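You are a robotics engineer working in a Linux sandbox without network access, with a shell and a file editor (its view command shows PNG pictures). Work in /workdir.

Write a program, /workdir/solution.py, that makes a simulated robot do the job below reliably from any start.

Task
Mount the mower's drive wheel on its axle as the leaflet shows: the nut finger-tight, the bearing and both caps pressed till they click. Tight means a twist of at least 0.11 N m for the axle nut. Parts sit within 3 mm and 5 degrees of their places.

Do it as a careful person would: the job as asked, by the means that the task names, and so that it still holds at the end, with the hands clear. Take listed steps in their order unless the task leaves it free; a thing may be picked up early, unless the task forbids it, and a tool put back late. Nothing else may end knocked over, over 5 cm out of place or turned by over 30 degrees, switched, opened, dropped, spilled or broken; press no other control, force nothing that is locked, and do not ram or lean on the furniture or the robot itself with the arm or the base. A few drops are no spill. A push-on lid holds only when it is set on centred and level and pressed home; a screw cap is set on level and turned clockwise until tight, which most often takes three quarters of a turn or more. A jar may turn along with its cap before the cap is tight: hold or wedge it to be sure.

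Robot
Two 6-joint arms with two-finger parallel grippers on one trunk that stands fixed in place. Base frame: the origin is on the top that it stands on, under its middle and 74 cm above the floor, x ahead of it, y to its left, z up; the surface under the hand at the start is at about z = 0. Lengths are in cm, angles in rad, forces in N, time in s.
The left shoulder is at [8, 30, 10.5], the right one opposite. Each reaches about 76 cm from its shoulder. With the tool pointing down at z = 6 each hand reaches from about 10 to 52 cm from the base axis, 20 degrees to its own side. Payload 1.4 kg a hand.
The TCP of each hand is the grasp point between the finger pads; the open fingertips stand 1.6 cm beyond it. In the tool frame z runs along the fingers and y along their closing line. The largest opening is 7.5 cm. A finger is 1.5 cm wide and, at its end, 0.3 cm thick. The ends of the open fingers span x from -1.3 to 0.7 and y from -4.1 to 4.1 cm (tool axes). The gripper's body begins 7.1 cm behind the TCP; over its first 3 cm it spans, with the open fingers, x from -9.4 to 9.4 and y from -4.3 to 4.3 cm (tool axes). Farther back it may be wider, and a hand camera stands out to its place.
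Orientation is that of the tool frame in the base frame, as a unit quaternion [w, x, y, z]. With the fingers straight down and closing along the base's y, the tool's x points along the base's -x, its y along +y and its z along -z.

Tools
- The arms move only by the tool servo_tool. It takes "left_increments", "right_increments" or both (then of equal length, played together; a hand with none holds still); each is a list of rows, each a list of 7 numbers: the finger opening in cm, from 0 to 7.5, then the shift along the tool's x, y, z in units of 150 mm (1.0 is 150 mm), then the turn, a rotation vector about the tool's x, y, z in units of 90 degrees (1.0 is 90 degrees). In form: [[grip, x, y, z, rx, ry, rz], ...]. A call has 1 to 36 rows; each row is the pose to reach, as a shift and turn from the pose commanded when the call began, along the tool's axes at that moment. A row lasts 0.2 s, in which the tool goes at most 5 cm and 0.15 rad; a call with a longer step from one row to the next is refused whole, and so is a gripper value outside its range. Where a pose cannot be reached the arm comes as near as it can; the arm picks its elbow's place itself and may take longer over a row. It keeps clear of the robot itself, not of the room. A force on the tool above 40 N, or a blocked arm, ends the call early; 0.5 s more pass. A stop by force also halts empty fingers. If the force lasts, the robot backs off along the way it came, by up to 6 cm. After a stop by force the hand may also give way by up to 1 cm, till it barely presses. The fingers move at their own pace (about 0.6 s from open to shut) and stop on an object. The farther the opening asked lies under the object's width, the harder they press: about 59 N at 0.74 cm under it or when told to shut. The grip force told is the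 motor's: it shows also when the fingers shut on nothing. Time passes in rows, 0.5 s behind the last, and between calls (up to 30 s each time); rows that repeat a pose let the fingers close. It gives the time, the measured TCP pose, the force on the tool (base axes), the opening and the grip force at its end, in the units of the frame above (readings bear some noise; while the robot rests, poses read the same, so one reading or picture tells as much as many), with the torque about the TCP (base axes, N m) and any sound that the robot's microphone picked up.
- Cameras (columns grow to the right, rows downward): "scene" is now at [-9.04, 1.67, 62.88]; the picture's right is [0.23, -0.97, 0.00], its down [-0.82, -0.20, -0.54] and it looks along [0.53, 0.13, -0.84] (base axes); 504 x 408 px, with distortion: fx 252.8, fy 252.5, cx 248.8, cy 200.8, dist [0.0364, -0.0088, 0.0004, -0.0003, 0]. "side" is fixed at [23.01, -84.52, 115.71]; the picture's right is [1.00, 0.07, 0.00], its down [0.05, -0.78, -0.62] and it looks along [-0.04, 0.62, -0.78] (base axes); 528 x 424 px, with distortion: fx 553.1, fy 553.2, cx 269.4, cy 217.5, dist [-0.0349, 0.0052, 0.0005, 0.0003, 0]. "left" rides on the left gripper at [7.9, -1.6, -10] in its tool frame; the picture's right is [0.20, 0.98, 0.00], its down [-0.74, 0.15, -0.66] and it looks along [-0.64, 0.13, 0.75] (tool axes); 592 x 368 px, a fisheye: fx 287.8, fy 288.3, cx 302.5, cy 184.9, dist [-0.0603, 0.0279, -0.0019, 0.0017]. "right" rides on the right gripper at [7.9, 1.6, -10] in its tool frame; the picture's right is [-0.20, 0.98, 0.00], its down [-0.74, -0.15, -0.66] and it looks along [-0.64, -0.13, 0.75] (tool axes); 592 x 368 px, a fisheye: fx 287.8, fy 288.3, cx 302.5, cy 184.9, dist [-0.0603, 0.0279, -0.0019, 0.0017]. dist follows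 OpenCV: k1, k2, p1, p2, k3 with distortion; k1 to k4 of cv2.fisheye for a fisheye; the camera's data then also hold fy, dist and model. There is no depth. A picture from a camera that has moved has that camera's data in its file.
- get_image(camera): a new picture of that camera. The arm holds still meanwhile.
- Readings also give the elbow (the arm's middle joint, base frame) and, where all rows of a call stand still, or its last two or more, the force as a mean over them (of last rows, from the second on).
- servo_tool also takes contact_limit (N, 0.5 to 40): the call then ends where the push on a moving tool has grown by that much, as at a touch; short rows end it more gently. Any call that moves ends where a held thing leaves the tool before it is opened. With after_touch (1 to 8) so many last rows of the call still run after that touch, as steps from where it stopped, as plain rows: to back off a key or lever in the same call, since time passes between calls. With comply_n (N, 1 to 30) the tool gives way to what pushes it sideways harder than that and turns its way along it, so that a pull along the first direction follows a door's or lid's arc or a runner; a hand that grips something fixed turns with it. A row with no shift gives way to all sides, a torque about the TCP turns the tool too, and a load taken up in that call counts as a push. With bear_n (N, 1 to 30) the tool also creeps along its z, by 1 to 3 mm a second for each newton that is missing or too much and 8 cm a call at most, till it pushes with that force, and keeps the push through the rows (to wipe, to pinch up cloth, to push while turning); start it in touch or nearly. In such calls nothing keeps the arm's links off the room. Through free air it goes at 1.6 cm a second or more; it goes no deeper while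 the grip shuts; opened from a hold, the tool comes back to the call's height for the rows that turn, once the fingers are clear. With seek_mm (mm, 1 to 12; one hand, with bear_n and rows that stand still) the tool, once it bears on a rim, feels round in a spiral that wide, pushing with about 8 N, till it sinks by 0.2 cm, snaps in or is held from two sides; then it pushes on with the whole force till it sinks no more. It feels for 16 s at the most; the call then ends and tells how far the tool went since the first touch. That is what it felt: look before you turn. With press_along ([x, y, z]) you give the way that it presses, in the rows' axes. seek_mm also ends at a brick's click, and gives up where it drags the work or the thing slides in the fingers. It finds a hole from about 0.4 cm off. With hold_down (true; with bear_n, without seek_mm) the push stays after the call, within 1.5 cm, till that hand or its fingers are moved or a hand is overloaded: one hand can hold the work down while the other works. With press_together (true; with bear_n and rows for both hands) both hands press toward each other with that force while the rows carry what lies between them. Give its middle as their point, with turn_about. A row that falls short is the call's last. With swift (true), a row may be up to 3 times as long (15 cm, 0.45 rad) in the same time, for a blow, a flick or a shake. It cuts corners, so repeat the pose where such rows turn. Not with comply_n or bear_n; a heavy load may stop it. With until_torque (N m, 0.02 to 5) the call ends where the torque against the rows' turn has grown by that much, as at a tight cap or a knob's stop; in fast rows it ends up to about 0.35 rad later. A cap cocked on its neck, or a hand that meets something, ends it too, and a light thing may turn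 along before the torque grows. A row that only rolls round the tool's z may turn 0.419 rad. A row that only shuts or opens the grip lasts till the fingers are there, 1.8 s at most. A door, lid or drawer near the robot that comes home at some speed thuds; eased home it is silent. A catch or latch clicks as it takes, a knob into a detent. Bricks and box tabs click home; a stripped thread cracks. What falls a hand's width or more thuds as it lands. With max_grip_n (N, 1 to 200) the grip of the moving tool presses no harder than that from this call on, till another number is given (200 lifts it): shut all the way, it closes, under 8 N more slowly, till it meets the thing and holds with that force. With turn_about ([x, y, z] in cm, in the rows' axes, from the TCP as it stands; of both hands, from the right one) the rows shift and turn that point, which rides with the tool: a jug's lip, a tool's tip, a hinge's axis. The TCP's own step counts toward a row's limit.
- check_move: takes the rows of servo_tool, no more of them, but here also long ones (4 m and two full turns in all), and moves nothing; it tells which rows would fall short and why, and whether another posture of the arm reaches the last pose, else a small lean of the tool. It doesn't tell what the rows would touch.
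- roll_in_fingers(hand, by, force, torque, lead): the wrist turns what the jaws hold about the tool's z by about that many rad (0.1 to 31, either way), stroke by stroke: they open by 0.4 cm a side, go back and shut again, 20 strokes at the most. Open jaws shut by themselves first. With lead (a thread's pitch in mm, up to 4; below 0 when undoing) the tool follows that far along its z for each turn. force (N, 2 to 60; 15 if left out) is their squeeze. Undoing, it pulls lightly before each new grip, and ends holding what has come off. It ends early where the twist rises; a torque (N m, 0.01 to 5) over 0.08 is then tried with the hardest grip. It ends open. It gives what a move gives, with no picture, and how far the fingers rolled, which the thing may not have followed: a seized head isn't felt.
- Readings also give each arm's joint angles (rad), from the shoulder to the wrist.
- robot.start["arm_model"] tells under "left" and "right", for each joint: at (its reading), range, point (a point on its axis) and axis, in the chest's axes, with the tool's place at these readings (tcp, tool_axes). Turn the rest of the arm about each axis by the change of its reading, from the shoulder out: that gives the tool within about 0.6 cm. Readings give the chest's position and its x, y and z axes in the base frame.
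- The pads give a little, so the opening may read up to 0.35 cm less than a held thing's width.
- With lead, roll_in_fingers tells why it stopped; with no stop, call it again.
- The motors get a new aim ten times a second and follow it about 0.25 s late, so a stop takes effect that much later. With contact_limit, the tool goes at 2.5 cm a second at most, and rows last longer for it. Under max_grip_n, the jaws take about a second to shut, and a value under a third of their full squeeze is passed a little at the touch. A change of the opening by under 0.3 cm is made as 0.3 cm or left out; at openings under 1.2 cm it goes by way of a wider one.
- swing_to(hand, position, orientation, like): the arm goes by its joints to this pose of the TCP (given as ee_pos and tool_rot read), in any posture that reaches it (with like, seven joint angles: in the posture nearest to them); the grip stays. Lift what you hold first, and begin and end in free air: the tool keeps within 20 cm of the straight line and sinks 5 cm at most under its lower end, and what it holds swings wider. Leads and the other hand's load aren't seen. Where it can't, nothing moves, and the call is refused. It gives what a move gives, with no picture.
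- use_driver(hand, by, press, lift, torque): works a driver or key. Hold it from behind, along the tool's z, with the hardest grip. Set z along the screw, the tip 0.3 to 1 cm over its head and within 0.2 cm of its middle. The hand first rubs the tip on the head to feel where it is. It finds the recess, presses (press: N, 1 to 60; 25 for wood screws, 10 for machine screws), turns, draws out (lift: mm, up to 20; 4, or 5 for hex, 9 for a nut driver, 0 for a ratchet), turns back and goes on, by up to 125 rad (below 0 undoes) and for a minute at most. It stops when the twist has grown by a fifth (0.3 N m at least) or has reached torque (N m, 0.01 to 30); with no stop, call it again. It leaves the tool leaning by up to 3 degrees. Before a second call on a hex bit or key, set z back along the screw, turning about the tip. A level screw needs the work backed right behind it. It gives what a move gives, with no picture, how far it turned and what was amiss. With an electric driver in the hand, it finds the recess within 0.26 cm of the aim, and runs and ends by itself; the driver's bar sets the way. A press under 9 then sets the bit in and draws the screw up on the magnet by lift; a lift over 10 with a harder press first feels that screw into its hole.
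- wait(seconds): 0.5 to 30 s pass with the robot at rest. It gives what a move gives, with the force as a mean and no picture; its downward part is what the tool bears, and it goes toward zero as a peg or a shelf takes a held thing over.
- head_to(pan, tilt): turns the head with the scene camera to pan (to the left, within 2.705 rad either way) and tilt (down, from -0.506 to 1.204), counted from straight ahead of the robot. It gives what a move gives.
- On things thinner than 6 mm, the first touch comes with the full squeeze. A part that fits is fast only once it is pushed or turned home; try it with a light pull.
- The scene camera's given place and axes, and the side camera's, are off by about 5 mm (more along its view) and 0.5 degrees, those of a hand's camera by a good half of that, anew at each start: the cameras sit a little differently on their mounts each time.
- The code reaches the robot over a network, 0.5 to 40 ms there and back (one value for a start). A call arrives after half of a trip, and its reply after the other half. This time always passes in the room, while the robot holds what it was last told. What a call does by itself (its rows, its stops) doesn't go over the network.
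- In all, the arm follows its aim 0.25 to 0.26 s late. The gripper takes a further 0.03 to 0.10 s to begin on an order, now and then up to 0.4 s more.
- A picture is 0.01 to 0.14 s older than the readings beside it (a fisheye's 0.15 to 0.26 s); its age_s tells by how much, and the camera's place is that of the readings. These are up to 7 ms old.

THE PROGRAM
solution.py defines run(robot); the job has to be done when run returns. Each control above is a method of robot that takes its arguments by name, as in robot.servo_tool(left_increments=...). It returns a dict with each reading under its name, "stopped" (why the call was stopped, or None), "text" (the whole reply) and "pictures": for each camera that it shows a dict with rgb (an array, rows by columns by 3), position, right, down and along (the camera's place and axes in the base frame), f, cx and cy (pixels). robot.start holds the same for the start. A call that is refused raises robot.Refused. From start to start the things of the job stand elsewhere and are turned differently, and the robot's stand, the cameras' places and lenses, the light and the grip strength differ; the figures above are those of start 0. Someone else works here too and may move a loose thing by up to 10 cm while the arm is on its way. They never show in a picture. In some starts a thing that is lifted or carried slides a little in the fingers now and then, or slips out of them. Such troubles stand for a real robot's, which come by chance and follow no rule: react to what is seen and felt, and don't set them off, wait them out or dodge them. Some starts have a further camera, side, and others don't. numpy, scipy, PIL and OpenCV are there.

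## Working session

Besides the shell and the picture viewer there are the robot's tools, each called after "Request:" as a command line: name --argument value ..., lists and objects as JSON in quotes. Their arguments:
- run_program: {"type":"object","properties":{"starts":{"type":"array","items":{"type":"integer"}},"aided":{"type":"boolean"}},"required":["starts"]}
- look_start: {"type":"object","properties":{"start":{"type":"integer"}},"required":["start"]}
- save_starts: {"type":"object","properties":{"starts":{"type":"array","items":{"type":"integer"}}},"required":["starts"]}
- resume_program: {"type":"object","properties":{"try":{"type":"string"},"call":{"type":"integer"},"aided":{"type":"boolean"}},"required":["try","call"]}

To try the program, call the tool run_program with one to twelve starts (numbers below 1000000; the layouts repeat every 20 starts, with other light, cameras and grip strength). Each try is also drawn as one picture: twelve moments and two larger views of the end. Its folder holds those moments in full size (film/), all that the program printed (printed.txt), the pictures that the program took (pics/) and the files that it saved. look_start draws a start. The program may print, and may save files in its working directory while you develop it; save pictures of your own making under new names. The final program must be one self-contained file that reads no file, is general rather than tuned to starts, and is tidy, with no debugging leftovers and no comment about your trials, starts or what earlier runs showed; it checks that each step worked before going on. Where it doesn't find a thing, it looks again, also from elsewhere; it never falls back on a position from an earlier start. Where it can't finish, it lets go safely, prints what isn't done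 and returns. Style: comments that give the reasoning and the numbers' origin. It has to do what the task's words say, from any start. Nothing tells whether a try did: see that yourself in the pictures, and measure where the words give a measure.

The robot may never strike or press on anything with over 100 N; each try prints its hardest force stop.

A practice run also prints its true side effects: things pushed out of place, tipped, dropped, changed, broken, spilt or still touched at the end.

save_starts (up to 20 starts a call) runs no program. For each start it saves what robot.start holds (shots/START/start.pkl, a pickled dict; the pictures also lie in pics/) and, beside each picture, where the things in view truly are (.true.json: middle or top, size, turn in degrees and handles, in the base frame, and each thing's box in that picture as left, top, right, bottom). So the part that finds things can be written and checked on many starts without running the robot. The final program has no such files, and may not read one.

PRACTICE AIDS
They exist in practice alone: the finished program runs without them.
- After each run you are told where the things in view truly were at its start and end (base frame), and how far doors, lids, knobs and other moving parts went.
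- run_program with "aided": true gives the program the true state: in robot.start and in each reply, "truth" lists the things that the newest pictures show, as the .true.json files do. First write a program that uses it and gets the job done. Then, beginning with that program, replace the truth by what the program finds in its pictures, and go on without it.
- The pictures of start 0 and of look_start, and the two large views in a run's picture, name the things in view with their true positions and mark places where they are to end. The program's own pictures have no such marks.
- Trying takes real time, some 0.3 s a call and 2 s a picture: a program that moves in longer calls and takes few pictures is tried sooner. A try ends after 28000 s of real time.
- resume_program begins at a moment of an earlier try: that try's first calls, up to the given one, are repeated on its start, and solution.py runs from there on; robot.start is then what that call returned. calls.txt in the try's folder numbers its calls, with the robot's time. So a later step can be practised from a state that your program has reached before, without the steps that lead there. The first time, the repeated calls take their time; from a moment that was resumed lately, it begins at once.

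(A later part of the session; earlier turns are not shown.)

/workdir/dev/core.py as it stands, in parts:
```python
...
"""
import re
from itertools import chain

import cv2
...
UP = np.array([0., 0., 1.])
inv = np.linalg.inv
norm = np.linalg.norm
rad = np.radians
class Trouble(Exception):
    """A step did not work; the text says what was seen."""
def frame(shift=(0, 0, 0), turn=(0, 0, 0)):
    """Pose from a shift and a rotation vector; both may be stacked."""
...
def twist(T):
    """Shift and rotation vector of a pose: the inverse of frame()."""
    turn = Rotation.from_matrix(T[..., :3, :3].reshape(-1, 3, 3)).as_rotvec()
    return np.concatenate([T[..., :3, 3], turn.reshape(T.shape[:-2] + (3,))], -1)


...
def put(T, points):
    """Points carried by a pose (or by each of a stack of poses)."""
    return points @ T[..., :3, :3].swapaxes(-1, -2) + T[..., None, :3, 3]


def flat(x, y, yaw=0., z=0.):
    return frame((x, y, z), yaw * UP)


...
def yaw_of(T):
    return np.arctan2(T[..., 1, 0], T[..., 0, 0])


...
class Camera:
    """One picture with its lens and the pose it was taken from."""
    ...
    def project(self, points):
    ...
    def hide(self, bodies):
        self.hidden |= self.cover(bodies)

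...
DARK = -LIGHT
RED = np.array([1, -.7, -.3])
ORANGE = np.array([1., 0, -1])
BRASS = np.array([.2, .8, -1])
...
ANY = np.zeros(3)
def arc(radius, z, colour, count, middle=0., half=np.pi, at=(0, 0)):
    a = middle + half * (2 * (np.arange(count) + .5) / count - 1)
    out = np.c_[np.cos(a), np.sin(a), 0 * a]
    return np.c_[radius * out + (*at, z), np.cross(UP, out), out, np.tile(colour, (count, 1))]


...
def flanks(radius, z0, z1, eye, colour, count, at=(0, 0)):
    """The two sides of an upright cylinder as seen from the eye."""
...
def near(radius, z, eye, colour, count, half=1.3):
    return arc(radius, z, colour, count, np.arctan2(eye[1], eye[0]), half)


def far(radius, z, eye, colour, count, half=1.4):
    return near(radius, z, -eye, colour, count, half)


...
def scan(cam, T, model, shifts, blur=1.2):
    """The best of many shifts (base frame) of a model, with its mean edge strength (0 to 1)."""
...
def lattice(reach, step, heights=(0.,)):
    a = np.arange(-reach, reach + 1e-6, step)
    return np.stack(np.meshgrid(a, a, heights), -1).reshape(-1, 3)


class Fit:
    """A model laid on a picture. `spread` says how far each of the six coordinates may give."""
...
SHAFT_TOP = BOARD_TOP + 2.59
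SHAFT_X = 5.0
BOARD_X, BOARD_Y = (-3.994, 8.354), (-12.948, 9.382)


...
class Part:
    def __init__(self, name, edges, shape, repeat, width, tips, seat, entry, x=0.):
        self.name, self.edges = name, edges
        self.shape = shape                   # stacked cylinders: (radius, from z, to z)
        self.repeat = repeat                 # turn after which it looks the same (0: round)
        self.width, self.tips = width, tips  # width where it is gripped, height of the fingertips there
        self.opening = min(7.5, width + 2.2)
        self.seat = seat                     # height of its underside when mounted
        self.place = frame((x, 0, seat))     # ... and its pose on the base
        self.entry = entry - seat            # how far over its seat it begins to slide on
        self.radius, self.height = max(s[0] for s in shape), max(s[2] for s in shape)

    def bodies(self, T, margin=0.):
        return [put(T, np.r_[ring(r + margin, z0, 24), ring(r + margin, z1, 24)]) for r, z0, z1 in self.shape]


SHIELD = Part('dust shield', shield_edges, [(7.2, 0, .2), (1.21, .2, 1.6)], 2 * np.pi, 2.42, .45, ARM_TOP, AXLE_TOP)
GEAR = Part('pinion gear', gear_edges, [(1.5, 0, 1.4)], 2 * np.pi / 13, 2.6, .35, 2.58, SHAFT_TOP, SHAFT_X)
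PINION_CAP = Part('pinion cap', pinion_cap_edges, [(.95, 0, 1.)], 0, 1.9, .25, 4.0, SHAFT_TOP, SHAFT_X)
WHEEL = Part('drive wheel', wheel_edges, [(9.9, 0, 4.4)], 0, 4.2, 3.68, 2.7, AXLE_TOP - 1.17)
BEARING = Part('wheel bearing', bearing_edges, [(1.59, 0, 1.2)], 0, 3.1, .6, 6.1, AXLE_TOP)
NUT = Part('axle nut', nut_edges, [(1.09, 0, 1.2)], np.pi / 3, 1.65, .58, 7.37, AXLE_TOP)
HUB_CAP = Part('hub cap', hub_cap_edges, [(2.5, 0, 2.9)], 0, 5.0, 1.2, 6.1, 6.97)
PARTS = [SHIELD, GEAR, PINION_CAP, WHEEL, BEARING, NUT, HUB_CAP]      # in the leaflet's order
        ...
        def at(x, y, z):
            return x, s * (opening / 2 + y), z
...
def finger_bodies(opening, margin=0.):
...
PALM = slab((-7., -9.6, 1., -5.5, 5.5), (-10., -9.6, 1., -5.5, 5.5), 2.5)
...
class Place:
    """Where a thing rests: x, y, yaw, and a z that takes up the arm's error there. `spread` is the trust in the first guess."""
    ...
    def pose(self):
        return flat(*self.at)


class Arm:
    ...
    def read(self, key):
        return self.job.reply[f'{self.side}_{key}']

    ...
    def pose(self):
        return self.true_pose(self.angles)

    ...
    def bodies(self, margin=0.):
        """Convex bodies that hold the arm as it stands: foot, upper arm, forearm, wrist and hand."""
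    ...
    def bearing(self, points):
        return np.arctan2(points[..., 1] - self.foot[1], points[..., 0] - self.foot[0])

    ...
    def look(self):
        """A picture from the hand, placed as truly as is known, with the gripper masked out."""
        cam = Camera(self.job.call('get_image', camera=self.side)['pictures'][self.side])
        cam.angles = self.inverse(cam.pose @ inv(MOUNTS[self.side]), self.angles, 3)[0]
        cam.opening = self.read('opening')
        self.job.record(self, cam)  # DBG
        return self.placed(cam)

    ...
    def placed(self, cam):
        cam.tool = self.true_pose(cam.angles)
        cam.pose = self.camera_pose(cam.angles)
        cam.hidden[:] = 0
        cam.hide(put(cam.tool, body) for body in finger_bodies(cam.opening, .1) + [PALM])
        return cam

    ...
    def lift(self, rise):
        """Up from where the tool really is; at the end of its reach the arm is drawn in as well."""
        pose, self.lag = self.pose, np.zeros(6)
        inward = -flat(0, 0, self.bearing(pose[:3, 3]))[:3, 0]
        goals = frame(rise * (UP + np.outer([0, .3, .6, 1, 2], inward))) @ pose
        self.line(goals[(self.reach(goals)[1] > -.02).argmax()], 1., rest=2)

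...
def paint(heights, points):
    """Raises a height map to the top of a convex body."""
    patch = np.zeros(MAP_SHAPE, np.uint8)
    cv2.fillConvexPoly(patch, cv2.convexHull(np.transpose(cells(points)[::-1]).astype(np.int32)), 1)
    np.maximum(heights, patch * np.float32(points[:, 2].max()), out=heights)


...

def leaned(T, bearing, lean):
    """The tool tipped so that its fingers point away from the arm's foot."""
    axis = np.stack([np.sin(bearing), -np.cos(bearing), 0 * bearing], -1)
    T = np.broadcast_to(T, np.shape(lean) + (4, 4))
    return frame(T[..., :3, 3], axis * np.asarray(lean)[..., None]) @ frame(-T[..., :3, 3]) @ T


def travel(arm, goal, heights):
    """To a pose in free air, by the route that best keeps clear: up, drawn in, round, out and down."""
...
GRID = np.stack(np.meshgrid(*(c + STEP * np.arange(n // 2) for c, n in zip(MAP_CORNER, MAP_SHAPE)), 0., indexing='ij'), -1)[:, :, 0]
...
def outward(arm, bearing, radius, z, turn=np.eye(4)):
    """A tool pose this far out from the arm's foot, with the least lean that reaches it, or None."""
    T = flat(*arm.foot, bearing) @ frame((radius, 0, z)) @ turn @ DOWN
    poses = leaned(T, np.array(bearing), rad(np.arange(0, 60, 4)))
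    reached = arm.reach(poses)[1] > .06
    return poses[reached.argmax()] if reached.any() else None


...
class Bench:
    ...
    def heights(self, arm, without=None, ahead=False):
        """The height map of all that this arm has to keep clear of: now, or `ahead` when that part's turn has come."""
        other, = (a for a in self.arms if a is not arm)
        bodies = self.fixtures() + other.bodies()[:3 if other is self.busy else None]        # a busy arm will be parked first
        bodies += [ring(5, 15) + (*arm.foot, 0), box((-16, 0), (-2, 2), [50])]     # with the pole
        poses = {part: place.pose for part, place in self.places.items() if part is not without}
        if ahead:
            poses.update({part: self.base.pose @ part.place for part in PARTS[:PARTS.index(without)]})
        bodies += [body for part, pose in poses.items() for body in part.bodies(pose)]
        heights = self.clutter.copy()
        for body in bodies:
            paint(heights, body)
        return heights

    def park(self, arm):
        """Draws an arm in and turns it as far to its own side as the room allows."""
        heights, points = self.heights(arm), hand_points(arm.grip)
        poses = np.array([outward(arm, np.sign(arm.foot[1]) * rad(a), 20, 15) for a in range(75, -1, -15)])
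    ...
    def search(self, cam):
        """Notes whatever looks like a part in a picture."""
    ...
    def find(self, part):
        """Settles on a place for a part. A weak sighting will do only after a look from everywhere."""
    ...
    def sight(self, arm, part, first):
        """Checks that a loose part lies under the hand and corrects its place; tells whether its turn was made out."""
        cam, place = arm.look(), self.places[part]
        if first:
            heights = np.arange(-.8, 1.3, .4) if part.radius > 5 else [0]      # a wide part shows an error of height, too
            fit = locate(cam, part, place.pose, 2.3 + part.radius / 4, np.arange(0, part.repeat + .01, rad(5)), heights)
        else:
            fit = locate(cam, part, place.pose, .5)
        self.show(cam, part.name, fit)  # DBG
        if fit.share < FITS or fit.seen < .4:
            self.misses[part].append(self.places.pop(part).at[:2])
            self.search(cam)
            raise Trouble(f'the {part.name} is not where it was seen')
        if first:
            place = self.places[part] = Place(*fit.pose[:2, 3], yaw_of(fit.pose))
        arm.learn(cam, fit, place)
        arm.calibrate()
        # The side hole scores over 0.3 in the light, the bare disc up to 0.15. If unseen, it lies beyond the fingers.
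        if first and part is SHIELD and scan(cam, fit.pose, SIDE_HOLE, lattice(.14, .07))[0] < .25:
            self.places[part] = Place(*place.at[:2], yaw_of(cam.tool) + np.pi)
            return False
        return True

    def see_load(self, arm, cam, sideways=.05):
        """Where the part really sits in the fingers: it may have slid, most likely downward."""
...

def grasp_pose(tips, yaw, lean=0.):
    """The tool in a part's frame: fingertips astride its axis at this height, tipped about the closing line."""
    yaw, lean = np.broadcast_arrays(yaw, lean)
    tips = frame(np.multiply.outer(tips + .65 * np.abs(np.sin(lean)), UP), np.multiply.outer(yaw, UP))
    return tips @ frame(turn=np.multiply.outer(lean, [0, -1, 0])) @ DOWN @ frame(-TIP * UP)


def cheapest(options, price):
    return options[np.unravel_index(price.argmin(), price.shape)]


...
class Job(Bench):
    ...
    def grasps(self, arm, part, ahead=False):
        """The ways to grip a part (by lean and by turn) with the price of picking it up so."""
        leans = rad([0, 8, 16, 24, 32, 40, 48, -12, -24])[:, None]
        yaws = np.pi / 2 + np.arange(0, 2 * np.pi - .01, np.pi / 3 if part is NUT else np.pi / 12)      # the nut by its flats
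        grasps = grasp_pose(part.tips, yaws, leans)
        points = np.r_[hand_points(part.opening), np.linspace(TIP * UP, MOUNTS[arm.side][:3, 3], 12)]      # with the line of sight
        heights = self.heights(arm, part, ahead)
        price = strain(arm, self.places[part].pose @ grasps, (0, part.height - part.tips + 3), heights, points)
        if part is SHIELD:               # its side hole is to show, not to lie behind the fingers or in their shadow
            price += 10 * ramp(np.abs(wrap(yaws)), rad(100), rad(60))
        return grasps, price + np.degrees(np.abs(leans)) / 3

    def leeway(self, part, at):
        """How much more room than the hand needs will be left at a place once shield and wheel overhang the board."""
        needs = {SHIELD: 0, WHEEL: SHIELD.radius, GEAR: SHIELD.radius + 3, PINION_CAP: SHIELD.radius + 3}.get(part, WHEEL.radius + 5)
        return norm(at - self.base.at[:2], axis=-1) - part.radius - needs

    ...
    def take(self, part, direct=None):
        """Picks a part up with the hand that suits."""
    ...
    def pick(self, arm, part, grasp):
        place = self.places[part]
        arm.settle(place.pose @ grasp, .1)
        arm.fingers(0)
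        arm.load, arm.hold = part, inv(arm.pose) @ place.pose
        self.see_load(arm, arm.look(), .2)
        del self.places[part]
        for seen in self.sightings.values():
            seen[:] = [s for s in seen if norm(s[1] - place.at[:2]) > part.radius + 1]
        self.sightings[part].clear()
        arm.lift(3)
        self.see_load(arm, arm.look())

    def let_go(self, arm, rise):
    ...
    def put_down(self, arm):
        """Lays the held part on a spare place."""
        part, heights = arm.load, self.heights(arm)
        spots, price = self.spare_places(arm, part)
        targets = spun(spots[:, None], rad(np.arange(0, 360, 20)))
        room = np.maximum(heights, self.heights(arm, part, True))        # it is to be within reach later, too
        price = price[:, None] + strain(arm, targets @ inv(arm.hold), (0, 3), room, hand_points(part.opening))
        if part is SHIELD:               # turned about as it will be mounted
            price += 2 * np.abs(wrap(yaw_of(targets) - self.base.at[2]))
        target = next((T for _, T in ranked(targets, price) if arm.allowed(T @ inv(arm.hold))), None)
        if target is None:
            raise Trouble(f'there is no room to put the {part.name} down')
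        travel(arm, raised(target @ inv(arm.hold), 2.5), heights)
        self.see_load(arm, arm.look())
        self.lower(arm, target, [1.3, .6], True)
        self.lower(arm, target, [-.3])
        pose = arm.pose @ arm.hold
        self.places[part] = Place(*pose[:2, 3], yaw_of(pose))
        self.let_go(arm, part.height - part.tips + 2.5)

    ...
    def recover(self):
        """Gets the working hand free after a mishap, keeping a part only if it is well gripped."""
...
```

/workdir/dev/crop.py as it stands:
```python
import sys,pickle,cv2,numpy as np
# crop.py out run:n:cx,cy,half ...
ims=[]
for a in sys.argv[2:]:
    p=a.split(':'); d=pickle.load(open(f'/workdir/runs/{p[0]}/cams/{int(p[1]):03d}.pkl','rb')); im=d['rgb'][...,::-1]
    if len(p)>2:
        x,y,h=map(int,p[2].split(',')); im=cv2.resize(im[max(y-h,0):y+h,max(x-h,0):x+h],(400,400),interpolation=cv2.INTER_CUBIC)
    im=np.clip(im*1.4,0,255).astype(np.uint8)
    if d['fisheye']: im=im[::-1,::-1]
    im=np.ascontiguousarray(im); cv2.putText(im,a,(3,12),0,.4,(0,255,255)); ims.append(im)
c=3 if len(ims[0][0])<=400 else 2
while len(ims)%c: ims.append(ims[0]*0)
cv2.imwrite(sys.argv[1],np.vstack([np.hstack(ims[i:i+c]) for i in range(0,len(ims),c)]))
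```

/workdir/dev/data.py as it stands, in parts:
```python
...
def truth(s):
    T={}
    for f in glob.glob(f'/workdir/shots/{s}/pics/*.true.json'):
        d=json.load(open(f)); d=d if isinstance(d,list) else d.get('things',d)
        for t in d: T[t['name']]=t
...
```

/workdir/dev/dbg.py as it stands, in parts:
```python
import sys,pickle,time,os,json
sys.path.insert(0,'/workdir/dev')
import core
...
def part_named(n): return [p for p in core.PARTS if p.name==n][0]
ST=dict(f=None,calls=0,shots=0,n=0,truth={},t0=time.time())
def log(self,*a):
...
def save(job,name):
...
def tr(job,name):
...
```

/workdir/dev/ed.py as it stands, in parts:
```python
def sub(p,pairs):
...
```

```bash
cd /workdir && grep -n "seated" runs/034_start13/log.txt | grep fit | cut -c1-100; python3 dev/crop.py /tmp/m.png $(grep "seated" runs/034_start13/log.txt | grep fit | sed 's/.*pic \([0-9]*\) .*/034_start13:\1/' | sed -n '1p;3p;4p;6p')
```

```text
139:[106 220s]   fit 40 pic 32 seated dust shield: share 0.79 seen 0.94 [32.78 16.41  2.27 -0.   -0.
198:[160 306s]   fit 55 pic 44 seated pinion gear: share 0.88 seen 1.00 [37.72 16.13  2.6   0.16 -0.
239:[197 352s]   fit 65 pic 51 seated pinion cap: share 1.00 seen 1.00 [37.71 16.12  3.97  0.01  0.0
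276:[226 390s]   fit 75 pic 58 seated drive wheel: share 0.86 seen 0.93 [32.8  16.32  2.62  0.21  0.
335:[284 476s]   fit 90 pic 70 seated wheel bearing: share 0.76 seen 1.00 [32.78 16.3   6.22 -0.07 -
407:[353 588s]   fit 105 pic 82 seated axle nut: share 0.92 seen 1.00 [32.81 16.33  8.14  0.2  -0.12
543:[505 999s]   fit 120 pic 94 seated hub cap: share 0.88 seen 1.00 [32.78 16.22  6.02  0.19  0.26 
```

View /tmp/m.png

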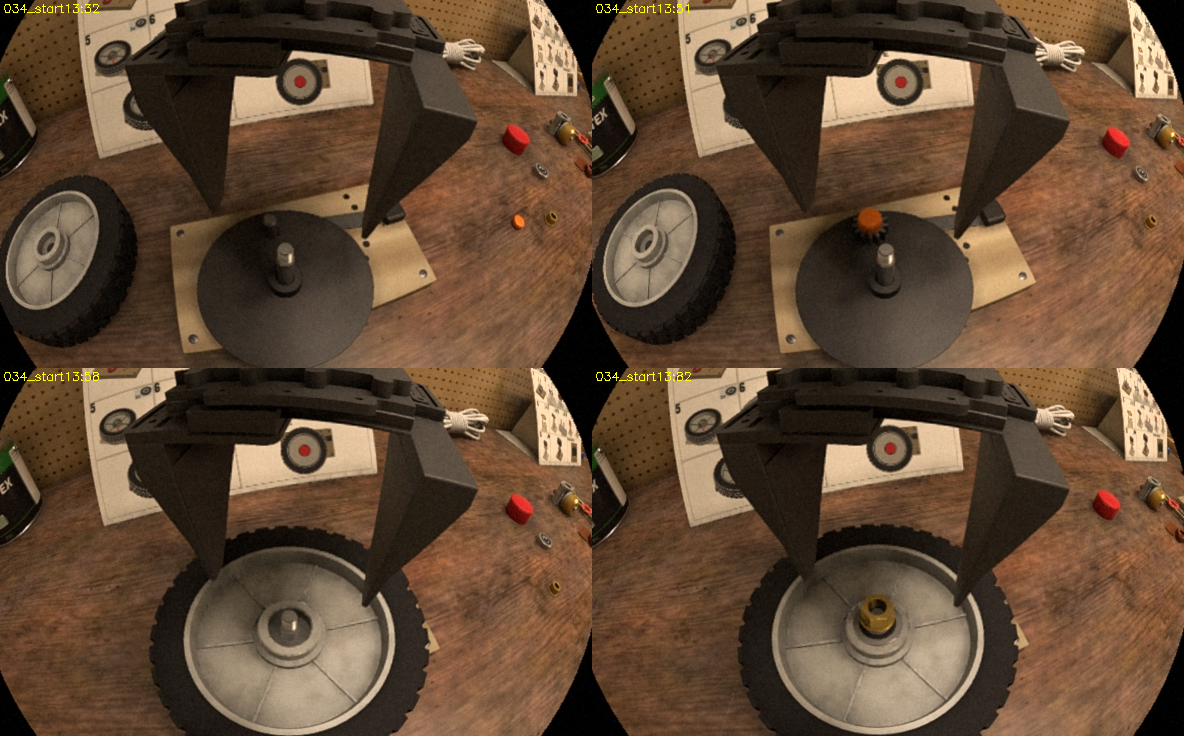

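```bash
cd /workdir && cat > /tmp/e.py <<'E'
import sys; sys.path.insert(0,'/workdir/dev')
from ed import *
sub('b_things.py',[
("        self.name, self.edges = name, edges\n","        self.name, self.edges = name, edges\n        self.upright = self                  # see Fallen\n"),
("[(1.59, 0, 1.2)]","[(1.39, 0, 1.), (1.6, 1., 1.2)]"),("[(1.09, 0, 1.2)]","[(1.1, 0, .2), (.88, .2, 1.2)]"),
("SHAFT_X = 5.0\n","SHAFT_X = 5.0\nDISH = 2.6, 6.8, 2.86                # the wheel's face between hub and rim: radii and height\n"),
])
open('/workdir/src/ea_fallen.py','w').write('')
import os; os.remove('/workdir/src/ea_fallen.py')
s=open('/workdir/src/e_finding.py').read()
s+='''

# ---------------------------------------------------------------- parts that have fallen

# The small parts can tumble: their tilt (degrees) on their side, the hole in the underside and in the top, the outline's colour.
TUMBLING = {GEAR: (90, .6, .6, ANY), PINION_CAP: (90, .5, 0, ORANGE), BEARING: (79, .64, .64, ANY),
            NUT: (104, .53, .53, BRASS), HUB_CAP: (90, 2.15, 0, RED)}
LEANS = rad(np.arange(-38, 47, 4))       # how far the hand can tip over the bench before palm or camera touch it


def tumbled_edges(part, eye):
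    """A small part from any side: its outline, and the rim and hole of the end that shows."""
    _, *holes, colour = TUMBLING[part]
    (bottom, _, _), (top, _, _) = part.shape[0], part.shape[-1]
    rows = [flanks(min(bottom, top), .2 * part.height, .8 * part.height, eye, colour, 6)]
    for radius, z, shows, hole in zip((bottom, top), (0, part.height), (eye[2] < 0, eye[2] > part.height), holes):
        rows.append(near(radius, z, eye, ANY if shows else colour, 14))
        if shows:
            rows += [far(radius, z, eye, colour, 14), arc(hole or 1, z, DARK, 12 if hole else 0)]
    return np.concatenate(rows)


def grounded(part, pose):
    """The shift that sets a part at this pose down on the bench."""
    return frame(-np.concatenate(part.bodies(pose))[:, 2].min() * UP)


def make_out(cam, part, at, reach):
    """Fits a part that lies in any way within reach of a point on its support."""
    small = part in TUMBLING
    shifts = lattice(reach, reach / 20, [0] if small else [0, 1, 2, 3])
    fits = []
    for tilt in (0, TUMBLING[part][0], 180) if small else (0, 9, 18):      # the wide ones can only lean on something
        edges = partial(tumbled_edges, part) if tilt > 45 else part.edges
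        poses = frame(turn=np.outer(rad(np.arange(0, 360, 15 if tilt % 180 else 99)), UP)) @ frame(turn=(0, rad(tilt), 0))
        poses = [frame(at) @ grounded(part, T) @ T for T in poses @ frame(-part.height / 2 * UP)]
        for _, T in sorted((scan(cam, T, edges(cam.eye(T)), shifts, 1.2 if small else 3) for T in poses), key=lambda t: -t[0])[:3]:
            fits.append(Fit(cam, edges, T, np.r_[[.3] * 3, rad([5, 5, 5])], (3, 2, 1.5) if small else (10, 7, 5, 3, 2, 1.5)))
    return fits


class Fallen(Part):
    """A part as it lies after a fall. Its frame is level, on the bench under the grip, with x toward the part's top."""

    def __init__(self, part, pose):
        points, grip = np.concatenate(part.bodies(pose)), put(pose, (part.tips + .3) * UP[None])[0]
        low, high = points[:, 2].min(), points[:, 2].max()
        self.rests = Place(*grip[:2], np.arctan2(pose[1, 2], pose[0, 2]), spread=(1., 1., .2, .5))
        self.lie, self.tumbled = inv(self.rests.pose) @ pose, pose[2, 2] < .7
        super().__init__('fallen ' + part.name, self.lying_edges, [(norm(points[:, :2] - grip[:2], axis=1).max(), low, high)], .2,
                         2. if part is NUT else part.width,      # the nut may be caught anywhere from its flats to its flange
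                         max(low + .3, grip[2] - 1) if self.tumbled else grip[2] - .3, 0, 0)
        self.upright = part

    def lying_edges(self, eye):
        eye = put(inv(self.lie), eye[None])[0]
        model = tumbled_edges(self.upright, eye) if self.tumbled else self.upright.edges(eye)
        return np.c_[put(self.lie, model[:, :3]), model[:, 3:6] @ self.lie[:3, :3].T, model[:, 6:9] @ self.lie[:3, :3].T, model[:, 9:]]

    def tilts(self, holds):
        """How far it is from upright when the hand that holds it so takes each of the LEANS."""
        return np.arccos(((holds @ self.lie)[..., :3, 2] @ grasp_pose(0, 0, LEANS)[:, 2, :3].T).clip(-1, 1))

    def righted(self, hold):
        """The held part and its hold anew, with the hand tipped so that it comes nearest to upright."""
        tool = grasp_pose(0, 0, LEANS[self.tilts(hold).argmin()])
        tool = grounded(self.upright, tool @ hold @ self.lie) @ tool
        load = Fallen(self.upright, tool @ hold @ self.lie)
        return load, inv(tool) @ load.rests.pose
'''
open('/workdir/src/e_finding.py','w').write(s)
sub('a_geometry.py',[("import re\n","import re\nfrom functools import partial\n")])
sub('f_bench.py',[
("for part in PARTS[:PARTS.index(without)]})","for part in PARTS[:PARTS.index(without.upright)]})"),
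("""            paint(heights, body)
        return heights
""","""            paint(heights, body)
        if WHEEL in self.mounted:
            radius = norm(GRID - self.base.pose[:3, 3], axis=-1).repeat(2, 0).repeat(2, 1)
            heights[(radius > DISH[0]) & (radius < DISH[1])] = WHEEL.seat + DISH[2]
        return heights
"""),
("            self.misses[part].append(self.places.pop(part).at[:2])\n            self.search(cam)","            self.misses[part.upright].append(self.places.pop(part).at[:2])\n            self.search(cam)"),
("place = self.places[part] = Place(*fit.pose[:2, 3], yaw_of(fit.pose))","place = self.places[part] = Place(*fit.pose[:2, 3], yaw_of(fit.pose), spread=place.spread)"),
])
sub('g_job.py',[
("""        if part is SHIELD:               # its side hole is to show""","""        if isinstance(part, Fallen):     # gripped across its axis; from a tilt of 35 degrees each part drops upright
            price += (np.degrees(part.tilts(inv(grasps)).min(-1)) - 35).clip(0)
            price[np.abs(grasps[..., :3, 1] @ part.lie[:3, 2]) > .17] = np.inf
        if part is SHIELD:               # its side hole is to show"""),
("PINION_CAP: SHIELD.radius + 3}.get(part, WHEEL.radius + 5)\n        return norm(at - self.base.at[:2], axis=-1) - part.radius - needs",
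 "PINION_CAP: SHIELD.radius + 3}\n        return norm(at - self.base.at[:2], axis=-1) - part.radius - needs.get(part.upright, WHEEL.radius + 5)"),
("        self.misses[part].append(self.places.pop(part).at[:2])\n        raise Trouble(f'the {part.name} lies out","        self.misses[part.upright].append(self.places.pop(part).at[:2])\n        raise Trouble(f'the {part.name} lies out"),
("        self.sightings[part].clear()\n        arm.lift(3)\n        self.see_load(arm, arm.look())\n",
 "        self.sightings[part.upright].clear()\n        arm.lift(3)\n        self.see_load(arm, arm.look())\n        if isinstance(part, Fallen):\n            arm.load, arm.hold = part.righted(arm.hold)\n"),
("        self.places[part] = Place(*pose[:2, 3], yaw_of(pose))\n        self.let_go","        self.places[part.upright] = Place(*pose[:2, 3], yaw_of(pose))\n        self.let_go"),
])
# grasp_pose is needed by Fallen: move it to the gripper's section
s=open('/workdir/src/g_job.py').read()
i=s.index('def grasp_pose'); j=s.index('def cheapest'); g=s[i:j]
open('/workdir/src/g_job.py','w').write(s[:i]+s[j:])
sub('d_room.py',[("def leaned(T",g+"def leaned(T")])
E
python3 /tmp/e.py; python3 build.py; cat > solution.py <<'E'
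import sys
sys.path.insert(0,'/workdir/dev')
from dbg import *
ST['limit']=2500
import core
def views(job,part,tag,n=4):
    arm=job.busy; at=job.places[part].at[:2]; arm.grip=7.5
    for yaw,z in ((0,8),(70,8),(-70,8),(0,13))[:n]:
        goal=outward(arm,arm.bearing(at),norm(at-arm.foot),z,flat(0,0,rad(yaw)))
        travel(arm,goal,job.heights(arm)); cam=arm.look(); job.log('VIEW',tag,part.name,cam.number); tr(job,part.name)
        if yaw==0 and z==8: first=cam
    return first
def run(robot):
    job=load(robot,'/workdir/runs/034_start13/state_surveyed.pkl')
    for p in PARTS: p.upright=p
    tilts=Fallen.tilts
    Fallen.tilts=lambda s,h: np.pi-tilts(s,h)
    for part in (NUT,PINION_CAP,BEARING,GEAR,HUB_CAP):
        for k in range(2):
            try:
                job.find(part)
                f=Fallen(part,job.places.pop(part).pose); job.places[f]=f.rests
                job.take(f,False); job.log('righted',np.round(twist(job.busy.load.lie),2)); job.put_down(job.busy)
                views(job,part,'side'); break
            except Trouble as e:
                job.log('TROUBLE',e); job.recover()
    job.save('sides')
E
grep "== saved" runs/034_start13/log.txt
```

```text
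[45 96s] == saved surveyed at call 45 real 287
[45 96s] == saved before_dust_shield at call 45 real 287
[106 220s] == saved before_pinion_gear at call 106 real 487
[160 306s] == saved before_pinion_cap at call 160 real 603
[197 352s] == saved before_drive_wheel at call 197 real 662
[226 390s] == saved before_wheel_bearing at call 226 real 713
[295 494s] == saved before_axle_nut at call 295 real 842
[446 906s] == saved before_hub_cap at call 446 real 1244
```

Request:
resume_program --try "034_start13" --call 46 --aided true

```text
start 13: the program ran to its end; ended at 406 s after 176 calls; force stops 0; side effects: none; picture: runs/035_start13/film.png
truly, at the start (base frame, cm): dust shield middle [43.7, -13.4, 0.8], turned -14.0 degrees; pinion gear middle [18.5, -31.8, 0.7], turned 161.0 degrees; drive wheel middle [38.7, 39.6, 2.2], turned -54.0 degrees; pinion cap middle [29.0, -13.8, 0.5], turned -7.0 degrees; wheel bearing middle [34.4, -28.3, 0.6], turned 41.0 degrees; axle nut middle [26.8, -21.7, 0.6], turned 68.0 degrees; hub cap middle [41.6, -27.7, 1.5], turned 107.0 degrees; carburetor middle [40.7, -49.5, 2.6], turned -102.0 degrees; insulator block middle [30.7, -49.3, 0.7], turned -82.0 degrees; wheel leaflet middle [64.8, 16.5, 13.3], turned -89.0 degrees; hank of rope middle [69.0, -33.0, 4.4], turned -84.0 degrees; carburetor gasket middle [37.0, -60.0, 1.5], turned -90.0 degrees; spacer plate middle [43.5, -60.0, 1.6], turned -90.0 degrees; gasket stand middle [37.0, -60.0, 0.7], turned -90.0 degrees; port gasket middle [30.5, -60.0, 1.5], turned -90.0 degrees; paint can middle [66.0, 64.0, 7.9], turned -70.0 degrees
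truly, at the end (base frame, cm): dust shield middle [43.7, -13.4, 0.8], turned -14.0 degrees; pinion gear middle [22.0, 5.6, 1.3], turned 108.0 degrees; drive wheel middle [38.7, 39.6, 2.2], turned -54.0 degrees; pinion cap middle [17.6, 11.8, 0.5], turned 53.0 degrees; wheel bearing middle [19.8, -3.3, 1.5], turned 45.0 degrees; axle nut middle [13.9, 2.0, 1.0], turned 46.0 degrees; hub cap middle [10.8, -9.3, 2.5], turned 51.0 degrees
```

```bash
cd /workdir && grep "VIEW\|TRUTH\|TROUBLE\|choose\|righted\|saved\|  fit" runs/035_start13/log.txt | cut -c1-150 | awk '!(/TRUTH/ && p==$0) {print} {p=$0}' | head -90; cat > dev/zoom.py <<'E'
import sys; sys.path.insert(0,'/workdir/dev')
from dbg import *
def getcam(run,n):
    d=pickle.load(open(f'/workdir/runs/{run}/cams/{n:03d}.pkl','rb')); c=Camera.__new__(Camera); c.__dict__.update(d); c.rgb=c.rgb.astype(np.float32); c.hidden=np.zeros(c.rgb.shape[:2],np.uint8)
    if c.fisheye: c.hide(put(c.tool, body) for body in finger_bodies(c.opening, .1) + [PALM]) if hasattr(c,'tool') else None
    return c
def tile(cam,uv,h,text,fit=None,size=240):
    sc=size/(2*h); M=np.array([[sc,0,size/2-sc*uv[0]],[0,sc,size/2-sc*uv[1]]])
    im=cv2.warpAffine(np.clip(cam.rgb[...,::-1]*1.4,0,255).astype(np.uint8),M,(size,size),flags=cv2.INTER_CUBIC)
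    if fit:
        for u,ok in zip(cam.project(fit.points),fit.agree): cv2.circle(im,tuple(np.round(M@[*u,1]).astype(int).tolist()),1,(0,255,0) if ok else (255,0,255),-1)
    im=np.ascontiguousarray(im[::-1,::-1]); cv2.putText(im,text,(3,12),0,.4,(0,255,255)); return im
def sheet(ims,c,out='/tmp/m.png'):
    while len(ims)%c: ims.append(ims[0]*0)
    cv2.imwrite(out,np.vstack([np.hstack(ims[i:i+c]) for i in range(0,len(ims),c)]))
def views(run):
    job=load(None,sorted(__import__('glob').glob(f'/workdir/runs/{run}/state_*.pkl'))[0])
    for l in open(f'/workdir/runs/{run}/log.txt'):
        if 'VIEW' in l:
            w=l.split('VIEW')[1].split(); part=part_named(' '.join(w[1:-1])); cam=getcam(run,int(w[-1]))
            arm=[a for a in job.arms if a.side==cam.side][0]; arm.error=cam.error; arm.placed(cam)
            yield part,cam,cam.truth[part.name]
E
python3 - <<'E'
import sys; sys.path.insert(0,'/workdir/dev')
from zoom import *
ims=[tile(cam,cam.project(np.array(t['centre'])),25*(part.radius+.6)/1.2,f"{part.name} {t['tilt']}",size=300) for part,cam,t in views('035_start13')]
sheet(ims,4)
E
```

```text
[46 96s] choose fallen axle nut 89 right False lean 40
[49 122s]   fit 1 pic 1 fallen axle nut: share 0.94 seen 1.00 [ 28.01 -21.39  -0.06   0.04   0.06   4.78]
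[50 122s] choose fallen axle nut 89 right False lean 40
[53 126s]   fit 2 pic 2 fallen axle nut: share 0.79 seen 1.00 [ 28.06 -21.52  -0.07   0.13   0.03   5.79]
[57 130s]   fit 3 pic 3 held fallen axle nut: share 0.67 seen 0.81 [ 28.27 -21.53  -0.04   0.62   0.2    5.41]
[59 132s]   fit 4 pic 4 held fallen axle nut: share 0.59 seen 0.77 [ 28.11 -21.69   2.59   0.2    0.74   5.22]
[59 132s] righted [-0.86  0.    1.08  0.18  1.36  0.22]
[62 138s]   fit 5 pic 5 held fallen axle nut: share 0.64 seen 0.59 [ 15.2    2.59   2.43  -0.11  -0.57 -39.13]
[69 152s] VIEW side axle nut 6
[69 152s] TRUTH axle nut [13.9, 2.0, 1.0] 46.0 104 [-0.5, 2.5]
[71 156s] VIEW side axle nut 7
[71 156s] TRUTH axle nut [13.9, 2.0, 1.0] 46.0 104 [-0.5, 2.5]
[74 162s] VIEW side axle nut 8
[74 162s] TRUTH axle nut [13.9, 2.0, 1.0] 46.0 104 [-0.5, 2.5]
[76 167s] VIEW side axle nut 9
[76 167s] TRUTH axle nut [13.9, 2.0, 1.0] 46.0 104 [-0.5, 2.5]
[77 167s] choose fallen pinion cap 88 right False lean 40
[79 173s]   fit 6 pic 10 fallen pinion cap: share 0.95 seen 1.00 [ 30.4  -13.47  -0.09   0.02   0.06   0.  ]
[80 173s] choose fallen pinion cap 88 right False lean 40
[83 178s]   fit 7 pic 11 fallen pinion cap: share 0.84 seen 1.00 [ 30.29 -13.53  -0.02   0.08  -0.07   0.01]
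[87 182s]   fit 8 pic 12 held fallen pinion cap: share 0.83 seen 0.63 [ 30.49 -13.55  -0.04   0.41   0.33   0.05]
[89 184s]   fit 9 pic 13 held fallen pinion cap: share 0.91 seen 0.58 [ 30.31 -13.56   2.61   0.33   0.29   0.15]
[89 184s] righted [-0.54  0.    0.93 -0.35  1.32 -0.44]
[93 192s]   fit 10 pic 14 held fallen pinion cap: share 0.43 seen 0.56 [  20.86   11.65    2.85   -1.58   -0.15 -179.46]
[100 206s] VIEW side pinion cap 15
[100 206s] TRUTH pinion cap [17.6, 11.8, 0.5] 53.0 180 [0.0, 1.0]
[102 210s] VIEW side pinion cap 16
[102 210s] TRUTH pinion cap [17.6, 11.8, 0.5] 53.0 180 [0.0, 1.0]
[105 217s] VIEW side pinion cap 17
[105 217s] TRUTH pinion cap [17.6, 11.8, 0.5] 53.0 180 [0.0, 1.0]
[107 221s] VIEW side pinion cap 18
[107 221s] TRUTH pinion cap [17.6, 11.8, 0.5] 53.0 180 [0.0, 1.0]
[108 221s] choose fallen wheel bearing 94 right False lean 40
[110 229s]   fit 11 pic 19 fallen wheel bearing: share 0.92 seen 1.00 [ 35.59 -28.37  -0.04  -0.18   0.01   5.  ]
[111 229s] choose fallen wheel bearing 94 right False lean 40
[115 234s]   fit 12 pic 20 fallen wheel bearing: share 0.79 seen 1.00 [ 35.54 -28.3   -0.05  -0.24   0.06   5.09]
[120 239s]   fit 13 pic 21 held fallen wheel bearing: share 0.80 seen 0.87 [ 35.59 -28.32  -0.09   0.38   0.08   5.62]
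[122 241s]   fit 14 pic 22 held fallen wheel bearing: share 0.81 seen 0.87 [ 35.3  -28.38   2.33   0.42   1.18   5.6 ]
[122 241s] righted [-0.88  0.    1.38  0.36  1.34  0.44]
[124 244s] TROUBLE the right arm was stopped: stopped in row 5 (right hand): the held thing left the tool; the commanded pose is now the measured one
[129 247s] choose fallen wheel bearing 94 right False lean 40
[131 253s]   fit 15 pic 24 fallen wheel bearing: share 0.89 seen 1.00 [ 33.67 -26.8   -0.08   0.06   0.19  10.01]
[132 253s] choose fallen wheel bearing 95 right False lean 40
[136 259s]   fit 16 pic 25 fallen wheel bearing: share 0.76 seen 1.00 [ 33.65 -26.74  -0.07  -0.05   0.06  10.29]
[139 262s]   fit 17 pic 26 held fallen wheel bearing: share 0.81 seen 0.87 [ 33.69 -26.86  -0.04   0.39   0.48  10.48]
[141 264s]   fit 18 pic 27 held fallen wheel bearing: share 0.76 seen 0.87 [ 33.33 -26.92   2.49   0.25   1.52  10.58]
[141 264s] righted [-0.88 -0.    1.38  0.36  1.34  0.44]
[144 269s]   fit 19 pic 28 held fallen wheel bearing: share 0.71 seen 0.85 [ 21.23  -3.06   2.06   0.13  -1.78 -40.08]
[151 283s] VIEW side wheel bearing 29
[151 283s] TRUTH wheel bearing [19.8, -3.3, 1.5] 45.0 79 [-0.7, 3.7]
[153 287s] VIEW side wheel bearing 30
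[153 287s] TRUTH wheel bearing [19.8, -3.3, 1.5] 45.0 79 [-0.7, 3.7]
[156 294s] VIEW side wheel bearing 31
[156 294s] TRUTH wheel bearing [19.8, -3.3, 1.5] 45.0 79 [-0.7, 3.7]
[158 298s] VIEW side wheel bearing 32
[158 298s] TRUTH wheel bearing [19.8, -3.3, 1.5] 45.0 79 [-0.7, 3.7]
[159 298s] choose fallen pinion gear 103 right False lean 24
[161 304s]   fit 20 pic 33 fallen pinion gear: share 0.62 seen 1.00 [ 19.55 -31.6   -0.29   0.     0.     9.87]
[162 304s] choose fallen pinion gear 103 right False lean 24
[165 311s]   fit 21 pic 34 fallen pinion gear: share 0.56 seen 1.00 [ 19.37 -31.42   0.02  -0.02  -0.03  10.13]
[169 315s]   fit 22 pic 35 held fallen pinion gear: share 0.73 seen 0.60 [ 19.53 -31.59   0.     0.03   0.12   9.98]
[171 317s]   fit 23 pic 36 held fallen pinion gear: share 0.74 seen 0.62 [ 19.55 -31.58   2.41   0.17   0.59  10.07]
[171 317s] righted [-0.61  0.    1.41 -1.67  0.22 -2.39]
[175 324s]   fit 24 pic 37 held fallen pinion gear: share 0.53 seen 0.65 [  23.87    6.06    2.97   -0.69    0.   -158.35]
[182 337s] VIEW side pinion gear 38
[182 337s] TRUTH pinion gear [22.0, 5.6, 1.3] 108.0 90 [0.0, 2.5]
[184 341s] VIEW side pinion gear 39
[184 341s] TRUTH pinion gear [22.0, 5.6, 1.3] 108.0 90 [0.0, 2.5]
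[187 348s] VIEW side pinion gear 40
[187 348s] TRUTH pinion gear [22.0, 5.6, 1.3] 108.0 90 [0.0, 2.5]
[189 352s] VIEW side pinion gear 41
[189 352s] TRUTH pinion gear [22.0, 5.6, 1.3] 108.0 90 [0.0, 2.5]
[190 352s] choose fallen hub cap 93 right False lean 48
[192 358s]   fit 25 pic 42 fallen hub cap: share 0.85 seen 0.97 [ 42.83 -27.63   0.16   0.07  -0.62  -0.34]
[193 358s] choose fallen hub cap 93 right False lean 48
[196 363s]   fit 26 pic 43 fallen hub cap: share 0.84 seen 1.00 [ 42.75 -27.59   0.16   0.24  -0.81  -8.66]
[201 368s]   fit 27 pic 44 held fallen hub cap: share 0.75 seen 0.81 [ 42.71 -27.62   0.13   0.05  -1.32 -11.49]
[203 370s]   fit 28 pic 45 held fallen hub cap: share 0.81 seen 0.81 [ 42.47 -27.57   2.46   0.75  -0.4  -11.35]
[203 370s] righted [-1.49  0.    2.49 -0.19  1.47 -0.2 ]
[207 377s]   fit 29 pic 46 held fallen hub cap: share 0.59 seen 0.76 [ 12.12  -9.12   2.41   0.37  -1.84 -39.65]
[214 391s] VIEW side hub cap 47
[214 391s] TRUTH hub cap [10.8, -9.3, 2.5] 51.0 90 [-0.3, 5.2]
[216 395s] VIEW side hub cap 48
[216 395s] TRUTH hub cap [10.8, -9.3, 2.5] 51.0 90 [-0.3, 5.2]
[219 402s] VIEW side hub cap 49
[219 402s] TRUTH hub cap [10.8, -9.3, 2.5] 51.0 90 [-0.3, 5.2]
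[221 406s] VIEW side hub cap 50
[221 406s] TRUTH hub cap [10.8, -9.3, 2.5] 51.0 90 [-0.3, 5.2]
[221 406s] == saved sides at call 221 real 286
```

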